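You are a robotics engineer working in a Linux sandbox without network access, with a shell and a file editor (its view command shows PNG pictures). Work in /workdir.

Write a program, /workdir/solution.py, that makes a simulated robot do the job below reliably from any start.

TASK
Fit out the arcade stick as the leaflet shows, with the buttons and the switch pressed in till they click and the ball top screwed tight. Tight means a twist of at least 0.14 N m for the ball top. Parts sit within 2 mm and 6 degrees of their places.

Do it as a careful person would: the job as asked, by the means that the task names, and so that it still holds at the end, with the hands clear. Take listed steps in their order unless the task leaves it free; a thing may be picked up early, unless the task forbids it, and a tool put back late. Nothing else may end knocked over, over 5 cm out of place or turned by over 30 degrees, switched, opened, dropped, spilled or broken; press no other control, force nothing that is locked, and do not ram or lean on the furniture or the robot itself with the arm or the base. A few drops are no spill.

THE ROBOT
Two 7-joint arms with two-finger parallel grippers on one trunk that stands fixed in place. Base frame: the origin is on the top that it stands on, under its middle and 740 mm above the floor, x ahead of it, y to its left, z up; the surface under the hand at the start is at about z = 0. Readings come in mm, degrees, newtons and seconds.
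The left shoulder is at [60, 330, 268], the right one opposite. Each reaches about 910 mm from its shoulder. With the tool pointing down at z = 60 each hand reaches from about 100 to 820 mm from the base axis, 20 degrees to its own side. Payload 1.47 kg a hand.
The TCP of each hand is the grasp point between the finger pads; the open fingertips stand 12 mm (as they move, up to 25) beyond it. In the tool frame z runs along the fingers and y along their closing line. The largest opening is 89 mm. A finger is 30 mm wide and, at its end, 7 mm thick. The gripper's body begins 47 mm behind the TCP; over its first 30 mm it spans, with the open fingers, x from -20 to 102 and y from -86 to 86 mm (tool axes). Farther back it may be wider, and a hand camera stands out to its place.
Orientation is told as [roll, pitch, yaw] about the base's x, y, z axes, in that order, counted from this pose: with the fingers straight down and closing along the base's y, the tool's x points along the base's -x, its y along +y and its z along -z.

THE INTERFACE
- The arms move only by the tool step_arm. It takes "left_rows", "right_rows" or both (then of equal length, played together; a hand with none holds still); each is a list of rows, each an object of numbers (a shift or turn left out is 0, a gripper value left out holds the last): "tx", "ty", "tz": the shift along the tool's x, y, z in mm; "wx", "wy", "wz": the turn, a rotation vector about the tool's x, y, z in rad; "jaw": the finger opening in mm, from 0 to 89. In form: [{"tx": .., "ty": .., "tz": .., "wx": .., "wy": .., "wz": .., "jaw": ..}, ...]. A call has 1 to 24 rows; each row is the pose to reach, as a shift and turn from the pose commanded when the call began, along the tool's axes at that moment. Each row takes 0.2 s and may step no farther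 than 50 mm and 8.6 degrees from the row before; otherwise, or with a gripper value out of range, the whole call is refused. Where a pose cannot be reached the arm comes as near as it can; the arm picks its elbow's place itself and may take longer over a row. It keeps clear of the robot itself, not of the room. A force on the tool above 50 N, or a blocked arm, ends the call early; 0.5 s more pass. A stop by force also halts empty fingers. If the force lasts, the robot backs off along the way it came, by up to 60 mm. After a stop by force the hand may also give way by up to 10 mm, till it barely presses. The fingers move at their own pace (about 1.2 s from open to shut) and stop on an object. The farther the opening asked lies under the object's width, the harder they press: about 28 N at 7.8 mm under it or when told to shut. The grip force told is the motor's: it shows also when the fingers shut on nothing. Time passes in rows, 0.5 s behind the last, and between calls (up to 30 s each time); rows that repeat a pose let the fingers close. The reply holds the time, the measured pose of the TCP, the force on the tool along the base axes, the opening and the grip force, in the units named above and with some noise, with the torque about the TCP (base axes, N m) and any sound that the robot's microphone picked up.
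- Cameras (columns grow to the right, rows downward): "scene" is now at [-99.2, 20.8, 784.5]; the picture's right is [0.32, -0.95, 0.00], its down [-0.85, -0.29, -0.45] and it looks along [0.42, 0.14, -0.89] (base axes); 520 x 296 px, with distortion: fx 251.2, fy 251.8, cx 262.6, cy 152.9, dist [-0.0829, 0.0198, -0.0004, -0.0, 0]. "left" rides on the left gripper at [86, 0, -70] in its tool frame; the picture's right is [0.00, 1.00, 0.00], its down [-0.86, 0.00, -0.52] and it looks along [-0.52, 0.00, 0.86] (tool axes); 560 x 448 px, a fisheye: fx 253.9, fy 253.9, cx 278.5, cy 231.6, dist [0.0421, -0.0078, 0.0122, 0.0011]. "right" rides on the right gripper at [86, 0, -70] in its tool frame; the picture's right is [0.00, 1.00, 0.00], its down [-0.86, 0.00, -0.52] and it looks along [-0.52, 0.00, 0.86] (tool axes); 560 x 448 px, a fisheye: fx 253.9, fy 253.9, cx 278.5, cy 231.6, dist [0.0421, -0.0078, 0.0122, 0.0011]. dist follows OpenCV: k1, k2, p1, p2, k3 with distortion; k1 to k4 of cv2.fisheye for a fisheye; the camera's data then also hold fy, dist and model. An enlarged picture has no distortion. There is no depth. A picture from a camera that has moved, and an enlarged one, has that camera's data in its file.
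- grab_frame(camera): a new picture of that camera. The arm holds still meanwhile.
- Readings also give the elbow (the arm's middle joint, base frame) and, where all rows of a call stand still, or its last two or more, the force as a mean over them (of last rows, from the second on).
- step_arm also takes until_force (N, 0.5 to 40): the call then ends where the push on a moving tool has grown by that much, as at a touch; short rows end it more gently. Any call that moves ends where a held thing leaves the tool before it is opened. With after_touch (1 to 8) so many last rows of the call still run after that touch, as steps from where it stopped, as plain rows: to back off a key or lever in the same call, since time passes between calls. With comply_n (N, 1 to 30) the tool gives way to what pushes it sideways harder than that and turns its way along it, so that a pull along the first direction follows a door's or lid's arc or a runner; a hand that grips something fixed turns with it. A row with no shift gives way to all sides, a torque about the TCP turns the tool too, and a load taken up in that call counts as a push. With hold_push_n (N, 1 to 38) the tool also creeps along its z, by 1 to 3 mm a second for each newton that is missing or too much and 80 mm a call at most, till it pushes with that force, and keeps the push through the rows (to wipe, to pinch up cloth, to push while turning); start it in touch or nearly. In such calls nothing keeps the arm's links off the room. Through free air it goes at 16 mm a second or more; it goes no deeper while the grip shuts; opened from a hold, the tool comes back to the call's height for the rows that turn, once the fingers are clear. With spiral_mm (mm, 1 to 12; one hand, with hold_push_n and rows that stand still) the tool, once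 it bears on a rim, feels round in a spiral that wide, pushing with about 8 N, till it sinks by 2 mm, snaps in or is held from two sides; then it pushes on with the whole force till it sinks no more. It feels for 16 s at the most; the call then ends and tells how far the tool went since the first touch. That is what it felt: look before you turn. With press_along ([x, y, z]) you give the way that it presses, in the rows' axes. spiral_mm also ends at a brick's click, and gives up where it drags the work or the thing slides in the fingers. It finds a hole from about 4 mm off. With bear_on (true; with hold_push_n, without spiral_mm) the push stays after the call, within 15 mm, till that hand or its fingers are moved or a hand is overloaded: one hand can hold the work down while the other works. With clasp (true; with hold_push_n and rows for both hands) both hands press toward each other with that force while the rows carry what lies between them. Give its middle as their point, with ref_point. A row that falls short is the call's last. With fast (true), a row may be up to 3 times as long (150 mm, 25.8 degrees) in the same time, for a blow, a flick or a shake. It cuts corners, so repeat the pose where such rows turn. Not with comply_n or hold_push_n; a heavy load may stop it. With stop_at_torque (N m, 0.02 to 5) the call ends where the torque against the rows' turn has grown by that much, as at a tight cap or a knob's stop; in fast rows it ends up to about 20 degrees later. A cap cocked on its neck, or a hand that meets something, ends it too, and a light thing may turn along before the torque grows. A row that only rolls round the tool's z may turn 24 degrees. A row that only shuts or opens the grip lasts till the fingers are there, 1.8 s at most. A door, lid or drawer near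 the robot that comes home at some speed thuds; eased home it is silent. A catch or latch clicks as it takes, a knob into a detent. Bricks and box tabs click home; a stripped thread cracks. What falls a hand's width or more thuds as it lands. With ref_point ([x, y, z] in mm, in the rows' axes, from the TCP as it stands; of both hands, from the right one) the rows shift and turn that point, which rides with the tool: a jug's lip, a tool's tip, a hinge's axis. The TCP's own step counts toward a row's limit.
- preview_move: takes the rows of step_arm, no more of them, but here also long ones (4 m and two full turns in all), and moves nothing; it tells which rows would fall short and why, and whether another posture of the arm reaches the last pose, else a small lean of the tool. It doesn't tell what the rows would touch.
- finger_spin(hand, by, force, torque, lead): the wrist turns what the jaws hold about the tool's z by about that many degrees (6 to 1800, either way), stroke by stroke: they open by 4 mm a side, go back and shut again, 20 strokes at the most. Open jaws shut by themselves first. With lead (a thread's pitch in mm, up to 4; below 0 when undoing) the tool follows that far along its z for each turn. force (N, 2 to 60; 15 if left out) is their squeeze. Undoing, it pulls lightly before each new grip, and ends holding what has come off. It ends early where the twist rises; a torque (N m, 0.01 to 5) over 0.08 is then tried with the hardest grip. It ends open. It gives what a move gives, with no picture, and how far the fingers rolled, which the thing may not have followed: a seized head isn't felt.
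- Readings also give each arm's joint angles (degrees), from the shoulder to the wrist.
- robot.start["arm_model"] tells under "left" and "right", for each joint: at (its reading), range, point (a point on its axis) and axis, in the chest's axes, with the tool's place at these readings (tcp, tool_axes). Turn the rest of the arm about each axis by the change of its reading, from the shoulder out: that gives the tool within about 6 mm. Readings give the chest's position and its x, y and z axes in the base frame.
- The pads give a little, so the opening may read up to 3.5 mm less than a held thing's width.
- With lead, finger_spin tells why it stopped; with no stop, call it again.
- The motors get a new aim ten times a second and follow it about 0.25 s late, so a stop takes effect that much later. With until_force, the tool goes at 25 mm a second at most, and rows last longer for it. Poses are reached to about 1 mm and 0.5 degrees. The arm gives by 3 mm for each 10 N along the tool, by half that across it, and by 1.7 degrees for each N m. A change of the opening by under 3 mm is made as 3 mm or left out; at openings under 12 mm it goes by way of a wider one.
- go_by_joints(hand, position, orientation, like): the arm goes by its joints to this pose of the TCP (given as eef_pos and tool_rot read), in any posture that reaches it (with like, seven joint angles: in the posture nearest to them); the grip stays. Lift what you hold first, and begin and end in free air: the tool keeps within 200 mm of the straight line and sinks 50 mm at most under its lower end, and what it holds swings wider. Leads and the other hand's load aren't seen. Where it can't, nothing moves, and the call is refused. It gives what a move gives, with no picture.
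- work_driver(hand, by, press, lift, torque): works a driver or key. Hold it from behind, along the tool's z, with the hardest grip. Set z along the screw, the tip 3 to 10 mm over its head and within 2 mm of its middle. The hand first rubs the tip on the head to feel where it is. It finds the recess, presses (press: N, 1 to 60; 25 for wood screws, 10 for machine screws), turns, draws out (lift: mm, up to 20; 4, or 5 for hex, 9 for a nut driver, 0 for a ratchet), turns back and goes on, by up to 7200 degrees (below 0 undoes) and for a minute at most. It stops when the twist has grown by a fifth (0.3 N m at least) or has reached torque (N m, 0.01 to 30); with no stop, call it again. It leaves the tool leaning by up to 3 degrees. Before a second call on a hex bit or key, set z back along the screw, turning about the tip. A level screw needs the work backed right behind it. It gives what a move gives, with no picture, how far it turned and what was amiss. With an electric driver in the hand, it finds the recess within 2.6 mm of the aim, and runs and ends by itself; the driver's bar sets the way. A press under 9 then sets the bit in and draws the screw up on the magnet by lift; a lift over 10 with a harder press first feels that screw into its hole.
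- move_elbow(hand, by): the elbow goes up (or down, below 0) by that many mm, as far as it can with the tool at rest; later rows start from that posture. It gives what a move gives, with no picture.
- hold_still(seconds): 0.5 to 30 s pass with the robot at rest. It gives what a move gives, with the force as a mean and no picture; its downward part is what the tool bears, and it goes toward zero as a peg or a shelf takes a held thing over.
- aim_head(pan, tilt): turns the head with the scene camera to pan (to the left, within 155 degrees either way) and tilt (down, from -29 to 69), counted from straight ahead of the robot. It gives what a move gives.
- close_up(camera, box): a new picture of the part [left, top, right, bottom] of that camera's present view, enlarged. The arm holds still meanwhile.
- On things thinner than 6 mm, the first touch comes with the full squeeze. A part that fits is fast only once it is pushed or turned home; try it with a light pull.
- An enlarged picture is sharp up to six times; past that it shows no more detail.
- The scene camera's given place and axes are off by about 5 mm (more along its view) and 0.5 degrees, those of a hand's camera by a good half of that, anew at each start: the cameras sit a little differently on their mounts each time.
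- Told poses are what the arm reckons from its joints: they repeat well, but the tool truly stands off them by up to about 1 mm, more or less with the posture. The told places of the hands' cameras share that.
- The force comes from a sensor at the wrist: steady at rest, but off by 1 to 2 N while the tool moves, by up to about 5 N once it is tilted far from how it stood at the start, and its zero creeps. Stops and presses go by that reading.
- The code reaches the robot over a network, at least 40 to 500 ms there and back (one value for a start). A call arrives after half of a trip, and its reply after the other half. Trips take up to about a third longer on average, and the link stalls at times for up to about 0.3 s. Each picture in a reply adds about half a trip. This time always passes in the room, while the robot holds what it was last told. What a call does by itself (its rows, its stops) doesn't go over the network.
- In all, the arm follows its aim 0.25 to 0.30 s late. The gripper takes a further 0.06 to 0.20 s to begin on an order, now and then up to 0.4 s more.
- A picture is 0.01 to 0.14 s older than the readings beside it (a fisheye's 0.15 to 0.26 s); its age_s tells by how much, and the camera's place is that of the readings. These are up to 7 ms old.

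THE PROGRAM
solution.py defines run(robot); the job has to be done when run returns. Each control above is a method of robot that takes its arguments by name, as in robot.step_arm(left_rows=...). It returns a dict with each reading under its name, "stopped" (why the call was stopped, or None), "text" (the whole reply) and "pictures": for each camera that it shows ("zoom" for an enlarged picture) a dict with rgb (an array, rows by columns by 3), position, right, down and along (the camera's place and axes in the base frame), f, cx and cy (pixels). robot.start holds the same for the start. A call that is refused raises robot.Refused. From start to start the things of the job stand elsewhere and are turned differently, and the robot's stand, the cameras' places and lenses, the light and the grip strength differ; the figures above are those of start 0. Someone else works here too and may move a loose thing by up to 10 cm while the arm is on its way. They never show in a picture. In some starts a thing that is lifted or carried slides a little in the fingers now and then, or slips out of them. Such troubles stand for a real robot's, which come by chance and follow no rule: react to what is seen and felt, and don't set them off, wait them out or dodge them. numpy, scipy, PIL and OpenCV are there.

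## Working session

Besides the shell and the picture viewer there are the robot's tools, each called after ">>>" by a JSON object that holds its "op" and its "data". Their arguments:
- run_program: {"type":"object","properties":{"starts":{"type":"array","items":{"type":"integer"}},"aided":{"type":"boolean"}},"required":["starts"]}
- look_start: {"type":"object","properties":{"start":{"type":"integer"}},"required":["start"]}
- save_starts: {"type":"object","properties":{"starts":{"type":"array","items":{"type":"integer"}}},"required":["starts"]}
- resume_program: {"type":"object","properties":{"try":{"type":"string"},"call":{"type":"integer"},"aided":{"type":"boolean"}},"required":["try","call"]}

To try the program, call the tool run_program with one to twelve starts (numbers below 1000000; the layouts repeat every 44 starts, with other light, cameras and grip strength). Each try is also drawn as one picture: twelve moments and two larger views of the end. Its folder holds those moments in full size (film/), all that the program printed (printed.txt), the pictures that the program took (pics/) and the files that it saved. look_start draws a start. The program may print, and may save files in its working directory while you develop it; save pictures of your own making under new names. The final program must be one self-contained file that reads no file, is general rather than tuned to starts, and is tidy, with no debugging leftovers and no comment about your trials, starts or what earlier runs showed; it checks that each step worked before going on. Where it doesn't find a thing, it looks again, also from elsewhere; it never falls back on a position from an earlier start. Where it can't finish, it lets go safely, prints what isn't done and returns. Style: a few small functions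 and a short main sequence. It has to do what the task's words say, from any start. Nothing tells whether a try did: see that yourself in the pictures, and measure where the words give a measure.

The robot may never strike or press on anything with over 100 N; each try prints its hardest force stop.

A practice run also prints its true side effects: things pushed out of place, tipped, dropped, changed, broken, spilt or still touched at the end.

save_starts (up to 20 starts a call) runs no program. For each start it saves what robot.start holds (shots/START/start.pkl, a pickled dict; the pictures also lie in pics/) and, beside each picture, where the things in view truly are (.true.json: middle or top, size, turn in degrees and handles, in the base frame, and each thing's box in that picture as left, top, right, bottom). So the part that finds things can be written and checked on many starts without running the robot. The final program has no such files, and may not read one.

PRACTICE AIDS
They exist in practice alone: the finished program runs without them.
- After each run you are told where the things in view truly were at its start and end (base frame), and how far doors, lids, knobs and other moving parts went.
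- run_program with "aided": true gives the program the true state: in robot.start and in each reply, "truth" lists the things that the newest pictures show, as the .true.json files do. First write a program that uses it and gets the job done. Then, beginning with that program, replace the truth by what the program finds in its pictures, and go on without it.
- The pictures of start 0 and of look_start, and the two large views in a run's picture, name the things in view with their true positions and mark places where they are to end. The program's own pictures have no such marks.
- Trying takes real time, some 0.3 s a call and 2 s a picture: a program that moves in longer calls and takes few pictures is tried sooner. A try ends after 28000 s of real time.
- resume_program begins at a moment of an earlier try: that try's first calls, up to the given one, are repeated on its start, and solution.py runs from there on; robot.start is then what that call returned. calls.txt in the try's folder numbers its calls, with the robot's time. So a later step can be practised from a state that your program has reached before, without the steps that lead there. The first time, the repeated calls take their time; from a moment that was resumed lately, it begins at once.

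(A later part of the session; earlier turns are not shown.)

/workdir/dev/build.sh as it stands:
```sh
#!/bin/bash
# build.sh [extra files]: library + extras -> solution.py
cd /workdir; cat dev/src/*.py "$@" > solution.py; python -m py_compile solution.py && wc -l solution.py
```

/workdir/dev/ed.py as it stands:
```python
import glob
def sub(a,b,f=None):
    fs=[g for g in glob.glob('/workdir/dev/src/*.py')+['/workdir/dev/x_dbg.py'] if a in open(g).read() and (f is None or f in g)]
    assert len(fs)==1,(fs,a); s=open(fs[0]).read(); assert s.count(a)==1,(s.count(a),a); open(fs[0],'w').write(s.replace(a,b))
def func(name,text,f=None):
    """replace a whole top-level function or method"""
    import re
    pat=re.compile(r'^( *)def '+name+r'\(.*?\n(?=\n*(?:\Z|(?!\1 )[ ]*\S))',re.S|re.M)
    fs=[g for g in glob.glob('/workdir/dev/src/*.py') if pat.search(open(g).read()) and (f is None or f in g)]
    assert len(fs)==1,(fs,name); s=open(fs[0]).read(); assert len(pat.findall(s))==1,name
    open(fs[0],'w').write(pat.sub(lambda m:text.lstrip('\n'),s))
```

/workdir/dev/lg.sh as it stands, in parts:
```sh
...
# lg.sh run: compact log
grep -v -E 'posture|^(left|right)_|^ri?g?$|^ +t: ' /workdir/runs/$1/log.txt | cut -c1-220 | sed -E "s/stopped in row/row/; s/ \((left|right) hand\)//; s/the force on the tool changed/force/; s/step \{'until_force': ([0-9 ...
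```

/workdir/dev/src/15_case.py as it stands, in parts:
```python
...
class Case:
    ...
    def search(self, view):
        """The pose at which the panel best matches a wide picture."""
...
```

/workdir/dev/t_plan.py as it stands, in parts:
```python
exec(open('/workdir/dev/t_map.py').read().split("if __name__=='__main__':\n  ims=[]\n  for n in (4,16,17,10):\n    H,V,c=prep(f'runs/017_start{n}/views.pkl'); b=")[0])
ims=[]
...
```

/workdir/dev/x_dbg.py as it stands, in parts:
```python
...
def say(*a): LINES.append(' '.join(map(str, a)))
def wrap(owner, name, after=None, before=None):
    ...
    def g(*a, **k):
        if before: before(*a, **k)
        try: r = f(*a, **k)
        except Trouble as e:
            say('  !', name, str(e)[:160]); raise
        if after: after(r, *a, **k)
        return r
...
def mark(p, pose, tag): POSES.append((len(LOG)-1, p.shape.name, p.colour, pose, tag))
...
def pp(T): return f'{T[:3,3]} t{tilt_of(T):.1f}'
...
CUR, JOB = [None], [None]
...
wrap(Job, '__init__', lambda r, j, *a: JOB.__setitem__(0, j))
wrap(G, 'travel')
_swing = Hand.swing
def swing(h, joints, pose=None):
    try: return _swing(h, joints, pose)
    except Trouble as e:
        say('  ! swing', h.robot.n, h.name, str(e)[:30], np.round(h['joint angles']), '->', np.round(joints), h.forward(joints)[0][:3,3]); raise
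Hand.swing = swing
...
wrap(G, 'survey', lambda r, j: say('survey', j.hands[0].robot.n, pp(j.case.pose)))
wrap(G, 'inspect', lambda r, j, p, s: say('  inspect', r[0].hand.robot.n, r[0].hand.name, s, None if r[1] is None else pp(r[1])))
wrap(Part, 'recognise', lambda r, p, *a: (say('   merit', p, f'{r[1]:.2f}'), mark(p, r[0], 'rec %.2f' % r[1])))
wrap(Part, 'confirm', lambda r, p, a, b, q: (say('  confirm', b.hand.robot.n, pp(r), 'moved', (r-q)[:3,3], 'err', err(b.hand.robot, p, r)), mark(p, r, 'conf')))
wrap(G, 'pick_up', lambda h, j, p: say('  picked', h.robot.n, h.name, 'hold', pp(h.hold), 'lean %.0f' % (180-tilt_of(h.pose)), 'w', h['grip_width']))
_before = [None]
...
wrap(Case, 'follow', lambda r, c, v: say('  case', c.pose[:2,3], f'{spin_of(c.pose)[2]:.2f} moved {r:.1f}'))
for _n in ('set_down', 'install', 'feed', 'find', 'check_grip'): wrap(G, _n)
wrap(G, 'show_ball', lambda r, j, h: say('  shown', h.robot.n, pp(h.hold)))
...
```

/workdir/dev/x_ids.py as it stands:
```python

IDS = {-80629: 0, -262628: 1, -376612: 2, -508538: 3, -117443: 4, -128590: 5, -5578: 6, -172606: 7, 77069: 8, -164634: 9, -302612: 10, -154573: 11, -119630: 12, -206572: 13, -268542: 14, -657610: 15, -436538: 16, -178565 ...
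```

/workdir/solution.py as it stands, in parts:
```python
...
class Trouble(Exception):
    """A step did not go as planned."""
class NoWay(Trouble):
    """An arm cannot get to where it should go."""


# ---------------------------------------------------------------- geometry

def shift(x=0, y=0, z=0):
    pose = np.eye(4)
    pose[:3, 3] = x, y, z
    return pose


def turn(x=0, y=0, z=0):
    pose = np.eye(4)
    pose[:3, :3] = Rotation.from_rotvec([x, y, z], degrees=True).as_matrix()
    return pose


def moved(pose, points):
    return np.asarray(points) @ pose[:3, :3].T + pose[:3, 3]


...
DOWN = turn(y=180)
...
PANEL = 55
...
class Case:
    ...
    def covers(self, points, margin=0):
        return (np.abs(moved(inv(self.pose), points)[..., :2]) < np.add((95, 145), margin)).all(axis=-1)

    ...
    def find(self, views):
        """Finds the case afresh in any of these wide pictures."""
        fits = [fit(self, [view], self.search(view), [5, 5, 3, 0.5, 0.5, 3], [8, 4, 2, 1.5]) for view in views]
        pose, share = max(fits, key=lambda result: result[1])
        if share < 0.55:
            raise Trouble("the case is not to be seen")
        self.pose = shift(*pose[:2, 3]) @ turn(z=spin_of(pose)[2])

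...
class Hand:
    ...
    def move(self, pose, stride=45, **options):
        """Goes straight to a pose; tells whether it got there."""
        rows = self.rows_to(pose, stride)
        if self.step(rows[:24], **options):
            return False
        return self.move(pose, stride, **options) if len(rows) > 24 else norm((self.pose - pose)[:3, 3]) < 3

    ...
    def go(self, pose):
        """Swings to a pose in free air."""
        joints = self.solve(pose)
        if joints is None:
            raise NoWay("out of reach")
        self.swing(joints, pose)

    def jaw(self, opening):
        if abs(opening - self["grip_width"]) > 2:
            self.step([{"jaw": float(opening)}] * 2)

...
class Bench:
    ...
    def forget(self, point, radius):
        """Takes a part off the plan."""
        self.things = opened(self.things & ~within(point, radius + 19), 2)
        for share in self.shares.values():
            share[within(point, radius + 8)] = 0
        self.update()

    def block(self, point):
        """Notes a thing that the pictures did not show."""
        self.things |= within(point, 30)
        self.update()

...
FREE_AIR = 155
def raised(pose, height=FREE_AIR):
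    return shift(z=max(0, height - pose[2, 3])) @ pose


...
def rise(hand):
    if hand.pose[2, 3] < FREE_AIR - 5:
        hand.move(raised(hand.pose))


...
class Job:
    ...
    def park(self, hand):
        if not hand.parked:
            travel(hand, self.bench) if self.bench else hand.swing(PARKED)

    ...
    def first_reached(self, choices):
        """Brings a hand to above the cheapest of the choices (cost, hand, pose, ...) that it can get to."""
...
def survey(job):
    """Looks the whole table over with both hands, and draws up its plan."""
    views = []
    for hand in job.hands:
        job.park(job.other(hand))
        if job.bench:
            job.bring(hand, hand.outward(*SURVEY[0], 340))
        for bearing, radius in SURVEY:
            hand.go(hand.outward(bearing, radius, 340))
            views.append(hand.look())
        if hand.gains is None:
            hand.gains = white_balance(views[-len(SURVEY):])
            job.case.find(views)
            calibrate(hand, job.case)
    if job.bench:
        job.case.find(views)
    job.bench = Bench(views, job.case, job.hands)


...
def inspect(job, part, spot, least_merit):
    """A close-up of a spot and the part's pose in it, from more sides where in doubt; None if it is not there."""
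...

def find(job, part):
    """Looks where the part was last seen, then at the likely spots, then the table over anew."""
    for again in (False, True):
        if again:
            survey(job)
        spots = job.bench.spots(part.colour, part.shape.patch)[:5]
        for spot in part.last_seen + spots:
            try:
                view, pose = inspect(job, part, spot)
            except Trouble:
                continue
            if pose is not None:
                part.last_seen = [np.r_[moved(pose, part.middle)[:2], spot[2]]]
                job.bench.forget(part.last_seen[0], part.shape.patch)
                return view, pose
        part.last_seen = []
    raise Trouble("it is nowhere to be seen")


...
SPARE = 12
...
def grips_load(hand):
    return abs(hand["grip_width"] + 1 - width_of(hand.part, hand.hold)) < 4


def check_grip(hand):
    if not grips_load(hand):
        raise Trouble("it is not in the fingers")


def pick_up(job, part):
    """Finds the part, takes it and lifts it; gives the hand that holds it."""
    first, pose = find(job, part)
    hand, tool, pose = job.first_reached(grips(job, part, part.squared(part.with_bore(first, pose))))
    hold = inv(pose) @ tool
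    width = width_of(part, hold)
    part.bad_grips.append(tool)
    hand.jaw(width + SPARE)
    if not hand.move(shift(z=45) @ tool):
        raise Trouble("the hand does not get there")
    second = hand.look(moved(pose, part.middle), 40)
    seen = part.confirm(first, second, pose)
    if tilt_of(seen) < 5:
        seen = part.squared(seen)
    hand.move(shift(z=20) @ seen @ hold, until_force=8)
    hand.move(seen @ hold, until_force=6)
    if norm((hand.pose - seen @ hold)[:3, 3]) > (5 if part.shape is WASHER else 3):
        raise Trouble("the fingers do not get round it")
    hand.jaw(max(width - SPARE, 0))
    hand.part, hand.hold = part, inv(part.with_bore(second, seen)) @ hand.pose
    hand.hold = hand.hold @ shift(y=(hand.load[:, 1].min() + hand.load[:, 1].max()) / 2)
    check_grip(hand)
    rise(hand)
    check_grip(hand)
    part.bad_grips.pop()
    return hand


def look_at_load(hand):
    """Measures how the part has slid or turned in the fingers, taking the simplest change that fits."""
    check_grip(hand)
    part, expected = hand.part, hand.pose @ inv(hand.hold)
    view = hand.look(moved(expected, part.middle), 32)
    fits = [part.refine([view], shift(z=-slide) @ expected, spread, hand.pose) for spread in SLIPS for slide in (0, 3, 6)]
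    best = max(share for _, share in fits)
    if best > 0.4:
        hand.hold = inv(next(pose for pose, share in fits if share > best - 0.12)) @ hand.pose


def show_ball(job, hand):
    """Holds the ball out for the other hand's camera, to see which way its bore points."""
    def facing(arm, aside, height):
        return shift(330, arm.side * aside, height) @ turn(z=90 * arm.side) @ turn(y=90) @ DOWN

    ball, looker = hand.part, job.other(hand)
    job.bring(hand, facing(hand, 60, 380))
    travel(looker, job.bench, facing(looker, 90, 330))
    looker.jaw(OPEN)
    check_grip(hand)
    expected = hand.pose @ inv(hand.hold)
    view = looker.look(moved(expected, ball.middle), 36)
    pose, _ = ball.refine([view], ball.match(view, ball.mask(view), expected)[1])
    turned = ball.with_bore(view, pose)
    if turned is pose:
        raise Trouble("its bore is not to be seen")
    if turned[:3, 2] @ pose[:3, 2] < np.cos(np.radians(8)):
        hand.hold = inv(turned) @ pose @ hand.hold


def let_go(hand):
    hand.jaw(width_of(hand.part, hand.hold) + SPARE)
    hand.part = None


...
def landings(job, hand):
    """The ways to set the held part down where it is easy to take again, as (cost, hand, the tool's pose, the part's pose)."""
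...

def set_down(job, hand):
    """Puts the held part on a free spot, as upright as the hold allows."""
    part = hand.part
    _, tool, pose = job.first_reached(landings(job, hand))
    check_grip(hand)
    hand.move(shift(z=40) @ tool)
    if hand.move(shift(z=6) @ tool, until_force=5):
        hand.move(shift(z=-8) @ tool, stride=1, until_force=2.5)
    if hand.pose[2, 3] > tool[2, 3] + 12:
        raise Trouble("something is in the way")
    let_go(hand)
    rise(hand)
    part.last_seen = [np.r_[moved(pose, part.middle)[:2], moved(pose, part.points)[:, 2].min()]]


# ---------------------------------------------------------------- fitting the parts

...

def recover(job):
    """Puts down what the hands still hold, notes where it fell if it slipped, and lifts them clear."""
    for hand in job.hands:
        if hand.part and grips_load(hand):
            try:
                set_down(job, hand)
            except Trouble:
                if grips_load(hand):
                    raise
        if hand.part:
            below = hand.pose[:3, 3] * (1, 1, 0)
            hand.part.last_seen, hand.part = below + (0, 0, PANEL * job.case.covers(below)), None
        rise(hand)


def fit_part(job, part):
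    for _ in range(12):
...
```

```bash
cd /workdir; cat > /tmp/e.py <<'E'
import sys; sys.path.insert(0,'/workdir/dev')
from ed import *
func('find','''def find(job, part):
    """Looks where the part was last seen or else at the likely spots, then over the whole table anew."""
    for again, least_merit in enumerate((0.72, 0.72, 0.6)):
        if again:
            survey(job)
        spots = job.bench.spots(part.colour, part.shape.patch)[:5] if part.last_seen is None else [part.last_seen]
        for spot in spots:
            try:
                found = inspect(job, part, spot, least_merit)
            except NoWay:
                continue
            if found:
                part.last_seen = np.r_[moved(found[1], part.middle)[:2], spot[2]]
                job.bench.forget(part.last_seen, part.shape.patch)
                return found
        part.last_seen = None
    raise Lost("it is nowhere to be seen")
''','50_')
sub('''    """An arm cannot get to where it should go."""
''','''    """An arm cannot get to where it should go."""


class Lost(Exception):
    """A thing cannot be found."""
''')
sub('''    if not hand.move(shift(z=45) @ tool):''','''    if not hand.move(shift(z=45) @ tool, until_force=10):''')
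sub('''if share > best - 0.12)''','''if share > 0.72 * best)''')
sub('''turn(z=90 * arm.side) @ turn(y=90) @ DOWN''','''turn(z=90 * arm.side) @ turn(y=85) @ DOWN''')
sub('''np.cos(np.radians(8))''','''np.cos(np.radians(5))''')
func('set_down','''def set_down(job, hand):
    """Puts the held part on a free spot, as upright as the hold allows."""
    part = hand.part
    part.offered_by = None
    for _ in range(3):
        _, tool, pose = job.first_reached(landings(job, hand))
        check_grip(hand)
        if hand.move(shift(z=6) @ tool, until_force=5):
            hand.move(shift(z=-8) @ tool, stride=1, until_force=2.5)
        if hand.pose[2, 3] < tool[2, 3] + 10:
            let_go(hand)
            part.last_seen = np.r_[moved(pose, part.middle)[:2], moved(pose, part.points)[:, 2].min()]
            return rise(hand)
        job.bench.block(pose[:3, 3])
    raise Trouble("there is no room to set it down")
''')
func('recover','''def recover(job):
    """Puts down what the hands still hold, and lifts them clear; what slipped is sought right below."""
    for hand in job.hands:
        try:
            if hand.part:
                check_grip(hand)
                set_down(job, hand)
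        except Trouble:
            held, part, hand.part = grips_load(hand), hand.part, None
            below = hand.pose[:3, 3] * (1, 1, 0)
            part.last_seen = below + (0, 0, PANEL * job.case.covers(below))
            if held:
                hand.move(shift(z=-hand.pose[2, 3]) @ hand.pose, until_force=3)
                hand.jaw(hand["grip_width"] + SPARE)
        rise(hand)
''')
sub('''        for hand in job.hands:
            job.park(hand)
        print("The stick''','''        for hand in job.hands:
            rise(hand, 200)
            job.park(hand)
        print("The stick''')
func('rise','''def rise(hand, height=FREE_AIR):
    if hand.pose[2, 3] < height - 5:
        hand.move(raised(hand.pose, height))
''')
# debug hooks
sub('''wrap(G, 'inspect', lambda r, j, p, s: say('  inspect', r[0].hand.robot.n, r[0].hand.name, s, None if r[1] is None else pp(r[1])))''','''wrap(G, 'inspect', lambda r, j, p, s, m: say('  inspect', j.hands[0].robot.n, s, r and r[0].hand.name+' '+pp(r[1])))''')
sub('''for _n in ('set_down', 'install', 'feed', 'find', 'check_grip'): wrap(G, _n)''','''for _n in ('set_down', 'bring_to_place', 'fasten'): wrap(G, _n)
SHARES = []
wrap(Part, 'refine', lambda r, *a: SHARES.append(r))
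wrap(G, 'height_over_seat', lambda r, j, h, p: (say('  seat', h.robot.n, '%.1f' % r, 'shares', ['%.2f' % s for _, s in SHARES[-3:]]), mark(p, max(SHARES[-3:], key=lambda e: e[1])[0], 'seat')))''')
sub('''wrap(G, 'pick_up', lambda h, j, p: say(''','''wrap(G, 'pick_up', lambda h, j, p: setattr(p, 'picks', getattr(p, 'picks', 0)+1) or say(''')
sub('''    try: r = f(*a, **k)
        except Trouble as e:
            say('  !', name, str(e)[:160]); raise''','''    try: r = f(*a, **k)
        except Trouble as e:
            if not hasattr(e, 'said'): e.said = say('  !', JOB[0].hands[0].robot.n, name, str(e)[:160])
            raise''')
sub('''    try: return _swing(h, joints, pose)
    except Trouble as e:''','''    try: return _swing(h, joints, pose)
    except NoWay as e:''')
sub("say('  ! swing', h.robot.n, h.name, str(e)[:30],","say('  ~ swing', h.robot.n, h.name, str(e)[:15],")
sub("wrap(G, 'travel')\n","")
E
python /tmp/e.py; cat > dev/x_cfg.py <<'E'

CFG = {}
BUDGET = 1100
E
dev/build.sh dev/x_ids.py dev/x_cfg.py dev/x_dbg.py; python -m pyflakes solution.py 2>&1 | head; cat dev/t_plan.py; python dev/t_plan.py 2>&1 | tail -20
```

```text
1434 solution.py
python3.13: No module named pyflakes
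exec(open('/workdir/dev/t_map.py').read().split("if __name__=='__main__':\n  ims=[]\n  for n in (4,16,17,10):\n    H,V,c=prep(f'runs/017_start{n}/views.pkl'); b=")[0])
ims=[]
for n in (4,16,17,10):
    H,V,c=prep(f'runs/017_start{n}/views.pkl'); R=H['left'].robot; job=Job(R); job.hands=list(H.values()); job.case=c
    job.bench=Bench([v for v in V if v.tag=='survey'],c,job.hands); G={}; ims.append(plan(job.bench,[v.tag[3] for v in V if v.tag[0]=='part']))
    for v in V:
        if v.tag[0]=='part': G.setdefault(v.tag[1],[]).append(v)
    for k,vs in G.items():
        p=part_of(vs[0]); p.place=SHAFT if p.shape.name in('ball','sleeve','washer') else SLOT if p.shape is SWITCH else FAR_HOLES[1]; P=vs[0].tag[3]
        sp=job.bench.spots(p.colour,p.shape.patch); d=[norm((s-P)[:2]) for s in sp]
        if p.shape in(LARGE,SMALL) and vs[0].tag[4]<10 and min(norm(P[:2]),norm(P[:2]-(60,330)),norm(P[:2]-(60,-330)))>150: continue
        v=max(vs,key=lambda v:oblique(v,P)); pose,m=p.recognise(v,P*[1,1,0]+[0,0,12 if p.shape is WASHER else 2]); keep=job.bench.things.copy(); job.looks=[(P,v.pose[:3,3]-P)]; job.bench.forget(P,p.shape.patch)
        if p.shape is BALL: pose=p.with_bore(vs[1],pose)
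        t=time.time(); ch=sorted((g for g in grips(job,p,p.squared(pose)) if g[0]<np.inf),key=lambda g:g[0]); i,g=next(((i,g) for i,g in enumerate(ch) if reaches(g[1],job.bench,g[2])),(None,None))
        if g is None: print(n,p,P,'NO GRIP',len(ch)); continue
        if g[0]<300: job.bench.things=keep; continue
        h=g[1]; hold=inv(g[3])@g[2]; w=next(resting_ways(p,hold),None)
        print(n,str(p)[4:],P[:2],'#',np.argmin(d),'t%.0f'%tilt_of(pose),len(ch),i,'cost %.0f'%g[0],h.name,'lean %.0f slant %.0f'%(180-tilt_of(g[2]),180-tilt_of(hold)),'aside %.1f'%moved(inv(hold),(0,0,p.shape.waist))[0],'rest',None if w is None else round(tilt_of(w)))
        if not is_in_line(p,hold):
            t=time.time(); h.part,h.hold=p,hold; ch=sorted((g for g in landings(job,h) if g[0]<np.inf),key=lambda g:g[0]); i,g=next(((i,g) for i,g in enumerate(ch) if reaches(g[1],job.bench,g[2])),(None,None)); h.part=None
            print('     stage',len(ch),i,*([g[3][:3,3],g[3][:3,2],'cost %.0f'%g[0]] if g else []),'%.1fs'%(time.time()-t))
        job.bench.things=keep; job.bench.update()
tile(ims,2)
4 blue large button [310. 333.] # 1 t77 444 0 cost 445 left lean 22 slant 60 aside 0.0 rest 0
     stage 190 1 [ 152. -112.    0.] [0. 0. 1.] cost 52 0.3s
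4 purple switch [  95. -209.] # 0 t82 46 0 cost 470 left lean 47 slant 35 aside -5.5 rest 0
     stage 1024 0 [488. 320.   0.] [0. 0. 1.] cost 5 1.0s
16 black sleeve [244. 166.] # 0 t89 146 0 cost 606 left lean 29 slant 60 aside 9.0 rest 0
     stage 38 0 [340.21  20.07  55.  ] [0. 0. 1.] cost 107 0.4s
16 purple switch [ 233. -366.] # 0 t83 144 6 cost 892 left lean 8 slant 90 aside -0.0 rest 84
     stage 909 23 [521.47 325.47   6.36] [-0.86 -0.5   0.1 ] cost 358 1.6s
16 red ball [224. 344.] # 0 t131 104 1 cost 694 right lean 26 slant 105 aside 0.0 rest 45
     stage 695 34 [ 416.   -486.38    9.12] [0.   0.87 0.5 ] cost 293 2.6s
17 red large button [80. 43.] # 0 t0 88 0 cost 459 right lean 15 slant 15 aside -6.0 rest 0
     stage 126 0 [392.  80.   0.] [0. 0. 1.] cost 64 0.3s
17 purple switch [100. -93.] # 0 t83 76 0 cost 859 left lean 7 slant 90 aside -5.5 rest 84
     stage 129 0 [295.52  79.92  61.36] [-0.5  -0.86  0.1 ] cost 443 0.3s
10 green large button [122. 251.] # 1 t1 164 0 cost 465 right lean 35 slant 35 aside -0.0 rest 0
     stage 36 0 [440.   8.   0.] [0. 0. 1.] cost 98 0.1s
10 purple switch [420.  68.] # 0 t83 6 0 cost 1014 left lean 7 slant 90 aside 0.0 rest 84
     stage 881 0 [474.94 368.     6.36] [-0.99  0.    0.1 ] cost 328 1.5s
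```

```bash
cd /workdir; cat > dev/an.py <<'E'
# an.py RUNNO [starts]: anomalies only
import sys,glob,re,numpy as np
for d in sorted(glob.glob(f'/workdir/runs/{sys.argv[1]}_start*'),key=lambda d:int(d.split('start')[-1])):
    if sys.argv[2:] and d.split('start')[-1] not in sys.argv[2:]: continue
    try: L=open(d+'/log.txt').read().split('\n')
    except OSError: print(d,'no log'); continue
    print('#####',d.split('/')[-1],L[-2]); blocks=[]
    for l in L:
        if l.startswith('=='): blocks.append([l])
        elif blocks: blocks[-1].append(l)
    ns=[int(re.search(r'call (\d+)',b[0])[1]) for b in blocks]+[int(L[-2].split()[1])]; row=[]
    for k,b in enumerate(blocks):
        t='\n'.join(b); notes=[]
        for l in b:
            l=re.sub(' +',' ',l).strip()
            if l.startswith('!'): notes.append(l[:110])
            m=re.search(r'^(confirm|load) (\d+).* err \[([^\]]*)\]',l)
            if m and np.abs(np.array(m[3].split(),float)).max()>1.6: notes.append(f'{m[1]} {m[2]} err {m[3]}')
            m=re.search(r'^load (\d+) foot moved \[([^\]]*)\] turn \[([^\]]*)\]',l)
            if m and (np.abs(np.array(m[2].split(),float)).max()>1.6 or np.abs(np.array(m[3].split(),float)).max()>2.5): notes.append(l[:80])
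            if l.startswith('case') and float(l.split()[-1])>1.5 or l.startswith('survey'): notes.append(l)
            if l.startswith('seat'):
                if abs(float(l.split()[2]))>1.5 and 'ball' not in b[0] or max(map(float,re.findall(r"'([\d.]+)'",l)))<0.55: notes.append(l)
            if l.startswith('touch') and not -0.8<float(l.split()[1])<2.5: notes.append(l)
            if 'thud' in l or 'crack' in l: notes.append(l[:12]+l[-20:])
        name=b[0][7:b[0].index(' call')].replace(' button','').replace('large','L').replace('small','S')
        tag=''.join(f' {c}{t.count(w)}' for c,w,n in (('p','picked',1),('i','inspect',1),('s','spiral',0),('r','~ swing',0)) if t.count(w)>n)
        row.append(f'{name}:{ns[k+1]-ns[k]}{tag}')
        if notes: print('  ',name,'|',' | '.join(notes))
    print('  ',', '.join(row))
E
python dev/an.py 021 9 19
```

```text
##### 021_start9 calls 235 cpu 33 wall 547
   black sleeve | ! pick_up no hand gets there | ! pick_up no hand gets there | ! travel there is no clear way | 120 go_b {} tool; the comma thud | ! swing 120 left stopped (left hand): the held [ 0. -7. 6. 137. 1. 50. 5.] -> [ 40. -18. 0. 148. -0. 50. 70.]  | ! check_grip it is not in the fingers | ! look_at_load it is not in the fingers | ! install it is not in the fingers | ! check_grip it is not in the fingers | survey 189 [340.2 19.2 0. ] t0.0 | ! confirm it is not as it first seemed | ! pick_up it is not as it first seemed | ! confirm it is not as it first seemed | ! pick_up it is not as it first seemed | ! pick_up the fingers do not get round it | ! confirm it is not as it first seemed | ! pick_up it is not as it first seemed
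   black sleeve:164 p2 i17
##### 021_start19 calls 272 cpu 31 wall 937
   red ball | ! show_ball its bore is not to be seen | ! swing 216 left it found no way there; nothing [ 7. -35. -0. 157. 93. 84. -123.] -> [ -2. -3. 0. 136. -23. 40 | ! swing 244 left it found no way there; nothing [ 8. -35. -1. 157. 93. 84. -123.] -> [ 40. -18. 0. 148. -0. 50 | ! swing 245 left it found no way there; nothing [ 8. -35. -1. 157. 93. 84. -123.] -> [ 40. -23. 0. 139. -0. 64 | ! swing 247 left it found no way there; nothing [ 7. -35. -1. 157. 93. 84. -122.] -> [ 40. -18. 0. 148. -0. 50 | ! swing 249 left it found no way there; nothing [ 7. -35. -1. 157. 93. 84. -122.] -> [ 40. -23. 0. 139. -0. 64 | ! swing 250 left it found no way there; nothing [ 7. -35. -1. 157. 93. 84. -122.] -> [ 40. -25. 0. 119. -0. 86 | ! swing 252 left it found no way there; nothing [ 7. -35. -1. 157. 93. 84. -122.] -> [ 40. -18. 0. 148. -0. 50 | ! swing 254 left it found no way there; nothing [ 7. -35. -1. 157. 93. 84. -122.] -> [ 40. -25. 0. 119. -0. 86
   black sleeve:23, black washer:37 i2, red ball:141 p4 i6 s1
```

>>> {"op": "run_program", "data": {"starts": [0,2,3,5,7,10,12,15], "aided": true}}

```text
start 0: the program ran to its end; ended at 1129 s after 672 calls; force stops 0; side effects: none; picture: runs/022_start0/film.png
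truly, at the start (base frame, mm): shaft sleeve middle [137.0, 251.0, 16.0], turned 10.0 degrees; dust washer middle [324.0, 334.0, 13.0], turned 90.0 degrees; large arcade button middle [310.0, -262.0, 14.0], turned 159.0 degrees; large arcade button middle [452.0, 361.0, 18.0], turned 167.0 degrees; large arcade button middle [433.0, -140.0, 18.0], turned 94.0 degrees; large arcade button middle [181.0, 277.0, 14.0], turned -160.0 degrees; large arcade button middle [441.0, -258.0, 14.0], turned -13.0 degrees; large arcade button middle [170.0, 25.0, 14.0], turned -151.0 degrees; large arcade button middle [244.0, 501.0, 14.0], turned -7.0 degrees; large arcade button middle [98.0, -54.0, 14.0], turned 94.0 degrees; small arcade button middle [468.0, -22.0, 14.0], turned 166.0 degrees; small arcade button middle [165.0, 441.0, 14.0], turned 120.0 degrees; small arcade button middle [323.0, -82.0, 18.0], turned 75.0 degrees; rocker switch middle [192.0, -201.0, 8.0], turned -18.0 degrees; ball top middle [449.0, 477.0, 17.0], turned -143.0 degrees; kitting tray middle [352.0, 365.0, 9.0], turned -90.0 degrees
truly, at the end (base frame, mm): shaft sleeve middle [137.0, 251.0, 16.0], turned 10.0 degrees; dust washer middle [324.0, 334.0, 13.0], turned 90.0 degrees; large arcade button middle [310.0, -262.0, 14.0], turned 159.0 degrees; large arcade button middle [452.0, 361.0, 18.0], turned 167.0 degrees; large arcade button middle [433.0, -140.0, 18.0], turned 94.0 degrees; large arcade button middle [181.0, 277.0, 14.0], turned -160.0 degrees; large arcade button middle [441.0, -258.0, 14.0], turned -13.0 degrees; large arcade button middle [170.0, 25.0, 14.0], turned -151.0 degrees; large arcade button middle [244.0, 501.0, 14.0], turned -7.0 degrees; large arcade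 button middle [98.0, -54.0, 14.0], turned 94.0 degrees; small arcade button middle [406.0, 93.0, 62.0], turned -51.0 degrees; small arcade button middle [165.0, 441.0, 14.0], turned 120.0 degrees; small arcade button middle [453.0, 111.0, 13.0], turned -179.0 degrees; rocker switch middle [406.0, 232.0, 51.0], turned -90.0 degrees; ball top middle [449.0, 477.0, 17.0], turned -143.0 degrees; leaflet middle [620.0, 111.0, 133.0], turned -87.0 degrees
the purple switch: it slipped out of the fingers
the white small button: it is not in the fingers
the white small button: it slipped out of the fingers
the white small button: it does not sit in its opening
the white small button: it does not sit in its opening
the white small button: it is not as it first seemed
the white small button: it is not as it first seemed
the white small button: it is not as it first seemed
the white small button: it is not as it first seemed
the white small button: it is not as it first seemed
the white small button: it is not as it first seemed
the white small button: it is not as it first seemed
the white small button: it is not as it first seemed
Stopped, as it has failed too often. Not done: the white small button, the orange small button, the white small button, the blue large button, the red large button, the yellow large button, the green large button, the yellow large button, the green large button, the blue large button, the red large button, the black sleeve, the black washer, the red ball

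start 2: the program ran to its end; ended at 1341 s after 674 calls; force stops 0; side effects: none; picture: runs/022_start2/film.png
truly, at the start (base frame, mm): shaft sleeve middle [459.0, -129.0, 16.0], turned 70.0 degrees; dust washer middle [324.0, 134.0, 13.0], turned 90.0 degrees; large arcade button middle [474.0, -215.0, 14.0], turned 24.0 degrees; large arcade button middle [355.0, 265.0, 14.0], turned 101.0 degrees; large arcade button middle [392.0, -461.0, 14.0], turned -172.0 degrees; large arcade button middle [87.0, 143.0, 14.0], turned -163.0 degrees; large arcade button middle [428.0, -334.0, 18.0], turned 38.0 degrees; large arcade button middle [583.0, -356.0, 14.0], turned -155.0 degrees; large arcade button middle [152.0, 14.0, 14.0], turned -140.0 degrees; large arcade button middle [189.0, -384.0, 14.0], turned -149.0 degrees; small arcade button middle [508.0, -439.0, 14.0], turned -167.0 degrees; small arcade button middle [547.0, 167.0, 14.0], turned 27.0 degrees; small arcade button middle [329.0, -366.0, 18.0], turned 136.0 degrees; rocker switch middle [277.0, -445.0, 8.0], turned 157.0 degrees; ball top middle [136.0, 229.0, 17.0], turned -130.0 degrees; arcade stick case middle [340.0, -80.0, 46.0], turned -90.0 degrees
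truly, at the end (base frame, mm): shaft sleeve middle [328.0, 8.0, 68.0], turned 7.0 degrees; dust washer middle [328.0, 7.0, 56.0], turned 179.0 degrees; large arcade button middle [319.0, -160.0, 50.0], turned 170.0 degrees; large arcade button middle [360.0, -121.0, 50.0], turned 114.0 degrees; large arcade button middle [360.0, -160.0, 50.0], turned 114.0 degrees; large arcade button middle [354.0, -199.0, 50.0], turned 61.0 degrees; large arcade button middle [305.0, -82.0, 50.0], turned 100.0 degrees; large arcade button middle [319.0, -121.0, 50.0], turned -169.0 degrees; large arcade button middle [346.0, -82.0, 50.0], turned -139.0 degrees; large arcade button middle [313.0, -199.0, 50.0], turned 32.0 degrees; small arcade button middle [408.0, -104.0, 50.0], turned -153.0 degrees; small arcade button middle [408.0, -142.0, 50.0], turned -139.0 degrees; small arcade button middle [408.0, -180.0, 50.0], turned 61.0 degrees; rocker switch middle [406.0, 32.0, 51.0], turned -90.0 degrees; ball top middle [328.0, 8.0, 101.0], turned -3.0 degrees
the purple switch: the fingers do not get round it
the orange small button: it is not as it first seemed
the black sleeve: it slipped out of the fingers
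The stick is fitted out.

start 3: the program ran to its end; ended at 1241 s after 662 calls; force stops 0; side effects: none; picture: runs/022_start3/film.png
truly, at the start (base frame, mm): shaft sleeve middle [246.0, 167.0, 20.0], turned 11.0 degrees; dust washer middle [308.0, 128.0, 13.0], turned 90.0 degrees; large arcade button middle [366.0, -438.0, 14.0], turned 46.0 degrees; large arcade button middle [128.0, -54.0, 14.0], turned -58.0 degrees; large arcade button middle [488.0, -255.0, 14.0], turned 117.0 degrees; large arcade button middle [54.0, 169.0, 14.0], turned 34.0 degrees; large arcade button middle [474.0, -82.0, 14.0], turned 89.0 degrees; large arcade button middle [177.0, -154.0, 14.0], turned 41.0 degrees; large arcade button middle [158.0, 7.0, 14.0], turned -143.0 degrees; large arcade button middle [270.0, -420.0, 14.0], turned 140.0 degrees; small arcade button middle [516.0, -424.0, 14.0], turned -76.0 degrees; small arcade button middle [142.0, 139.0, 14.0], turned -150.0 degrees; small arcade button middle [431.0, -372.0, 18.0], turned 40.0 degrees; rocker switch middle [292.0, -334.0, 12.0], turned 78.0 degrees; ball top middle [504.0, 198.0, 17.0], turned 110.0 degrees; leaflet middle [624.0, -73.0, 133.0], turned -89.0 degrees
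truly, at the end (base frame, mm): shaft sleeve middle [326.0, 8.0, 68.0], turned 8.0 degrees; dust washer middle [327.0, 9.0, 56.0], turned -135.0 degrees; large arcade button middle [345.0, -81.0, 50.0], turned 153.0 degrees; large arcade button middle [359.0, -120.0, 50.0], turned -25.0 degrees; large arcade button middle [359.0, -159.0, 50.0], turned 133.0 degrees; large arcade button middle [318.0, -120.0, 50.0], turned -101.0 degrees; large arcade button middle [304.0, -81.0, 50.0], turned 180.0 degrees; large arcade button middle [354.0, -198.0, 50.0], turned 43.0 degrees; large arcade button middle [318.0, -159.0, 50.0], turned 146.0 degrees; large arcade button middle [313.0, -198.0, 50.0], turned -26.0 degrees; small arcade button middle [407.0, -103.0, 50.0], turned -59.0 degrees; small arcade button middle [407.0, -141.0, 50.0], turned 118.0 degrees; small arcade button middle [408.0, -179.0, 50.0], turned -17.0 degrees; rocker switch middle [404.0, 33.0, 51.0], turned -90.0 degrees; ball top middle [326.0, 9.0, 101.0], turned 144.0 degrees
the green large button: stopped (left hand): the arm was blocked (arm near the other arm); the commanded pose is now the measured one
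The stick is fitted out.

start 5: the program ran to its end; ended at 571 s after 336 calls; force stops 0; side effects: none; picture: runs/022_start5/film.png
truly, at the start (base frame, mm): shaft sleeve middle [536.0, 285.0, 16.0], turned -77.0 degrees; dust washer middle [324.0, 234.0, 13.0], turned 90.0 degrees; large arcade button middle [108.0, -150.0, 14.0], turned -29.0 degrees; large arcade button middle [123.0, 196.0, 14.0], turned -30.0 degrees; large arcade button middle [611.0, -221.0, 14.0], turned -94.0 degrees; large arcade button middle [155.0, 105.0, 14.0], turned -16.0 degrees; large arcade button middle [341.0, -242.0, 18.0], turned -17.0 degrees; large arcade button middle [175.0, -18.0, 14.0], turned -62.0 degrees; large arcade button middle [213.0, 364.0, 14.0], turned -161.0 degrees; large arcade button middle [475.0, 66.0, 14.0], turned -157.0 degrees; small arcade button middle [419.0, -285.0, 18.0], turned 144.0 degrees; small arcade button middle [517.0, 350.0, 14.0], turned -37.0 degrees; small arcade button middle [285.0, -216.0, 18.0], turned -14.0 degrees; rocker switch middle [482.0, -59.0, 8.0], turned -33.0 degrees; ball top middle [168.0, 277.0, 17.0], turned -59.0 degrees; kitting tray middle [352.0, 265.0, 9.0], turned -90.0 degrees
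truly, at the end (base frame, mm): shaft sleeve middle [536.0, 285.0, 16.0], turned -77.0 degrees; dust washer middle [324.0, 234.0, 13.0], turned 90.0 degrees; large arcade button middle [108.0, -150.0, 14.0], turned -29.0 degrees; large arcade button middle [123.0, 196.0, 14.0], turned -30.0 degrees; large arcade button middle [611.0, -221.0, 14.0], turned -94.0 degrees; large arcade button middle [155.0, 105.0, 14.0], turned -16.0 degrees; large arcade button middle [341.0, -242.0, 18.0], turned -17.0 degrees; large arcade button middle [175.0, -18.0, 14.0], turned -62.0 degrees; large arcade button middle [213.0, 364.0, 14.0], turned -161.0 degrees; large arcade button middle [475.0, 66.0, 14.0], turned -157.0 degrees; small arcade button middle [419.0, -285.0, 18.0], turned 144.0 degrees; small arcade button middle [517.0, 350.0, 14.0], turned -37.0 degrees; small arcade button middle [285.0, -216.0, 18.0], turned -14.0 degrees; rocker switch middle [511.0, 439.0, 8.0], turned -62.0 degrees; ball top middle [168.0, 277.0, 17.0], turned -59.0 degrees; white faceplate middle [409.0, 508.0, 15.0], turned -90.0 degrees
the purple switch: it is not as it first seemed
Stopped, as it has failed too often. Not done: the purple switch, the white small button, the orange small button, the white small button, the blue large button, the red large button, the yellow large button, the green large button, the yellow large button, the green large button, the blue large button, the red large button, the black sleeve, the black washer, the red ball

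start 7: the program ran to its end; ended at 1494 s after 854 calls; force stops 0; side effects: none; picture: runs/022_start7/film.png
truly, at the start (base frame, mm): shaft sleeve middle [618.0, 275.0, 16.0], turned 157.0 degrees; dust washer middle [324.0, 234.0, 13.0], turned 90.0 degrees; large arcade button middle [175.0, -326.0, 14.0], turned -76.0 degrees; large arcade button middle [382.0, 370.0, 14.0], turned -162.0 degrees; large arcade button middle [479.0, -226.0, 18.0], turned 160.0 degrees; large arcade button middle [448.0, 254.0, 18.0], turned -175.0 degrees; large arcade button middle [576.0, -298.0, 14.0], turned 128.0 degrees; large arcade button middle [326.0, -369.0, 14.0], turned 45.0 degrees; large arcade button middle [479.0, 36.0, 14.0], turned 24.0 degrees; large arcade button middle [139.0, -40.0, 14.0], turned -161.0 degrees; small arcade button middle [245.0, -321.0, 14.0], turned -125.0 degrees; small arcade button middle [135.0, 217.0, 14.0], turned -127.0 degrees; small arcade button middle [290.0, -187.0, 18.0], turned 148.0 degrees; rocker switch middle [380.0, -325.0, 8.0], turned -22.0 degrees; ball top middle [557.0, 354.0, 17.0], turned 74.0 degrees; kitting tray middle [382.0, -212.0, 4.0], turned -88.0 degrees
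truly, at the end (base frame, mm): shaft sleeve middle [328.0, 108.0, 68.0], turned 55.0 degrees; dust washer middle [328.0, 108.0, 56.0], turned 73.0 degrees; large arcade button middle [318.0, -59.0, 50.0], turned 116.0 degrees; large arcade button middle [312.0, -98.0, 50.0], turned 149.0 degrees; large arcade button middle [359.0, -60.0, 50.0], turned 160.0 degrees; large arcade button middle [319.0, -20.0, 50.0], turned 170.0 degrees; large arcade button middle [305.0, 19.0, 50.0], turned -160.0 degrees; large arcade button middle [353.0, -99.0, 50.0], turned 78.0 degrees; large arcade button middle [346.0, 18.0, 50.0], turned -108.0 degrees; large arcade button middle [360.0, -21.0, 50.0], turned -162.0 degrees; small arcade button middle [408.0, -4.0, 50.0], turned -46.0 degrees; small arcade button middle [407.0, -42.0, 50.0], turned 158.0 degrees; small arcade button middle [407.0, -80.0, 50.0], turned 106.0 degrees; rocker switch middle [406.0, 132.0, 51.0], turned 90.0 degrees; ball top middle [328.0, 109.0, 101.0], turned 128.0 degrees
the white small button: it is not in the fingers
The stick is fitted out.

start 10: the program ran to its end; ended at 587 s after 288 calls; force stops 0; side effects: none; picture: runs/022_start10/film.png
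truly, at the start (base frame, mm): shaft sleeve middle [439.0, 205.0, 16.0], turned -46.0 degrees; dust washer middle [257.0, 251.0, 13.0], turned 90.0 degrees; large arcade button middle [124.0, -31.0, 14.0], turned -162.0 degrees; large arcade button middle [146.0, 49.0, 14.0], turned -86.0 degrees; large arcade button middle [359.0, -317.0, 14.0], turned 98.0 degrees; large arcade button middle [122.0, 251.0, 14.0], turned 22.0 degrees; large arcade button middle [263.0, -323.0, 14.0], turned -151.0 degrees; large arcade button middle [401.0, -372.0, 14.0], turned -1.0 degrees; large arcade button middle [446.0, 270.0, 14.0], turned -52.0 degrees; large arcade button middle [411.0, -248.0, 18.0], turned 56.0 degrees; small arcade button middle [84.0, -200.0, 14.0], turned -16.0 degrees; small arcade button middle [136.0, 139.0, 14.0], turned 176.0 degrees; small arcade button middle [181.0, -317.0, 14.0], turned -59.0 degrees; rocker switch middle [420.0, 68.0, 8.0], turned 4.0 degrees; ball top middle [183.0, 266.0, 21.0], turned -122.0 degrees; leaflet middle [573.0, -37.0, 133.0], turned -87.0 degrees
truly, at the end (base frame, mm): shaft sleeve middle [439.0, 205.0, 16.0], turned -46.0 degrees; dust washer middle [257.0, 251.0, 13.0], turned 90.0 degrees; large arcade button middle [124.0, -31.0, 14.0], turned -162.0 degrees; large arcade button middle [146.0, 49.0, 14.0], turned -86.0 degrees; large arcade button middle [359.0, -317.0, 14.0], turned 98.0 degrees; large arcade button middle [122.0, 251.0, 14.0], turned 22.0 degrees; large arcade button middle [263.0, -323.0, 14.0], turned -151.0 degrees; large arcade button middle [401.0, -372.0, 14.0], turned -1.0 degrees; large arcade button middle [446.0, 270.0, 14.0], turned -52.0 degrees; large arcade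 button middle [411.0, -248.0, 18.0], turned 56.0 degrees; small arcade button middle [84.0, -200.0, 14.0], turned -16.0 degrees; small arcade button middle [136.0, 139.0, 14.0], turned 176.0 degrees; small arcade button middle [181.0, -317.0, 14.0], turned -59.0 degrees; rocker switch middle [464.0, 368.0, 8.0], turned -89.0 degrees; ball top middle [183.0, 266.0, 21.0], turned -122.0 degrees; white faceplate middle [359.0, 508.0, 15.0], turned -90.0 degrees
Stopped, as it has failed too often. Not done: the purple switch, the white small button, the orange small button, the white small button, the blue large button, the red large button, the yellow large button, the green large button, the yellow large button, the green large button, the blue large button, the red large button, the black sleeve, the black washer, the red ball

start 12: the program ran to its end; ended at 1884 s after 1100 calls; force stops 0; side effects: none; picture: runs/022_start12/film.png
truly, at the start (base frame, mm): shaft sleeve middle [428.0, 169.0, 6.0], turned -169.0 degrees; dust washer middle [301.0, 216.0, 13.0], turned 91.0 degrees; large arcade button middle [448.0, -251.0, 14.0], turned 153.0 degrees; large arcade button middle [155.0, 81.0, 14.0], turned 178.0 degrees; large arcade button middle [311.0, -395.0, 14.0], turned -51.0 degrees; large arcade button middle [156.0, 296.0, 14.0], turned -26.0 degrees; large arcade button middle [427.0, 29.0, 14.0], turned -64.0 degrees; large arcade button middle [145.0, -120.0, 14.0], turned -162.0 degrees; large arcade button middle [95.0, 33.0, 14.0], turned 127.0 degrees; large arcade button middle [434.0, -50.0, 14.0], turned 15.0 degrees; small arcade button middle [518.0, -307.0, 14.0], turned 136.0 degrees; small arcade button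 middle [459.0, 254.0, 14.0], turned 101.0 degrees; small arcade button middle [274.0, -275.0, 18.0], turned 136.0 degrees; rocker switch middle [304.0, -232.0, 12.0], turned 6.0 degrees; ball top middle [253.0, 350.0, 17.0], turned -13.0 degrees; leaflet middle [575.0, 8.0, 133.0], turned -90.0 degrees
truly, at the end (base frame, mm): shaft sleeve middle [278.0, 108.0, 68.0], turned -120.0 degrees; dust washer middle [278.0, 107.0, 56.0], turned 31.0 degrees; large arcade button middle [296.0, 18.0, 50.0], turned -147.0 degrees; large arcade button middle [263.0, -99.0, 50.0], turned 105.0 degrees; large arcade button middle [255.0, 18.0, 50.0], turned 113.0 degrees; large arcade button middle [269.0, -21.0, 50.0], turned -71.0 degrees; large arcade button middle [310.0, -60.0, 50.0], turned 103.0 degrees; large arcade button middle [304.0, -99.0, 50.0], turned 139.0 degrees; large arcade button middle [269.0, -60.0, 50.0], turned 128.0 degrees; large arcade button middle [310.0, -21.0, 50.0], turned -109.0 degrees; small arcade button middle [358.0, -4.0, 50.0], turned 150.0 degrees; small arcade button middle [358.0, -42.0, 50.0], turned 40.0 degrees; small arcade button middle [358.0, -80.0, 50.0], turned 154.0 degrees; rocker switch middle [355.0, 132.0, 51.0], turned -90.0 degrees; ball top middle [277.0, 108.0, 106.0], turned 176.0 degrees; arcade stick case middle [290.0, 20.0, 46.0], turned -90.0 degrees
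the black sleeve: it is not as it first seemed
the black sleeve: it is not as it first seemed
the black sleeve: it is not as it first seemed
the black sleeve: it is not as it first seemed
budget

start 15: the program ran to its end; ended at 1504 s after 806 calls; force stops 0; side effects: none; picture: runs/022_start15/film.png
truly, at the start (base frame, mm): shaft sleeve middle [213.0, 197.0, 6.0], turned -64.0 degrees; dust washer middle [315.0, 241.0, 13.0], turned 91.0 degrees; large arcade button middle [196.0, -42.0, 14.0], turned -93.0 degrees; large arcade button middle [285.0, 300.0, 18.0], turned 172.0 degrees; large arcade button middle [146.0, -118.0, 14.0], turned 39.0 degrees; large arcade button middle [301.0, 376.0, 14.0], turned 4.0 degrees; large arcade button middle [255.0, -345.0, 14.0], turned -69.0 degrees; large arcade button middle [477.0, -8.0, 14.0], turned -120.0 degrees; large arcade button middle [205.0, 283.0, 14.0], turned 99.0 degrees; large arcade button middle [421.0, -365.0, 14.0], turned -42.0 degrees; small arcade button middle [303.0, -251.0, 18.0], turned 41.0 degrees; small arcade button middle [432.0, 267.0, 18.0], turned -140.0 degrees; small arcade button middle [501.0, -259.0, 14.0], turned -12.0 degrees; rocker switch middle [291.0, -206.0, 12.0], turned -76.0 degrees; ball top middle [519.0, 300.0, 17.0], turned 154.0 degrees; arcade stick case middle [340.0, 20.0, 46.0], turned -90.0 degrees
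truly, at the end (base frame, mm): shaft sleeve middle [327.0, 108.0, 68.0], turned 154.0 degrees; dust washer middle [328.0, 107.0, 56.0], turned 121.0 degrees; large arcade button middle [346.0, 18.0, 50.0], turned -62.0 degrees; large arcade button middle [313.0, -99.0, 50.0], turned 7.0 degrees; large arcade button middle [360.0, -60.0, 50.0], turned 55.0 degrees; large arcade button middle [319.0, -21.0, 50.0], turned -142.0 degrees; large arcade button middle [305.0, 18.0, 50.0], turned -56.0 degrees; large arcade button middle [354.0, -99.0, 50.0], turned -17.0 degrees; large arcade button middle [319.0, -60.0, 50.0], turned -18.0 degrees; large arcade button middle [360.0, -21.0, 50.0], turned 50.0 degrees; small arcade button middle [408.0, -80.0, 50.0], turned -4.0 degrees; small arcade button middle [408.0, -42.0, 50.0], turned 145.0 degrees; small arcade button middle [408.0, -4.0, 50.0], turned 3.0 degrees; rocker switch middle [405.0, 132.0, 51.0], turned 90.0 degrees; ball top middle [327.0, 108.0, 101.0], turned 73.0 degrees
the purple switch: it is not as it first seemed
The stick is fitted out.
```

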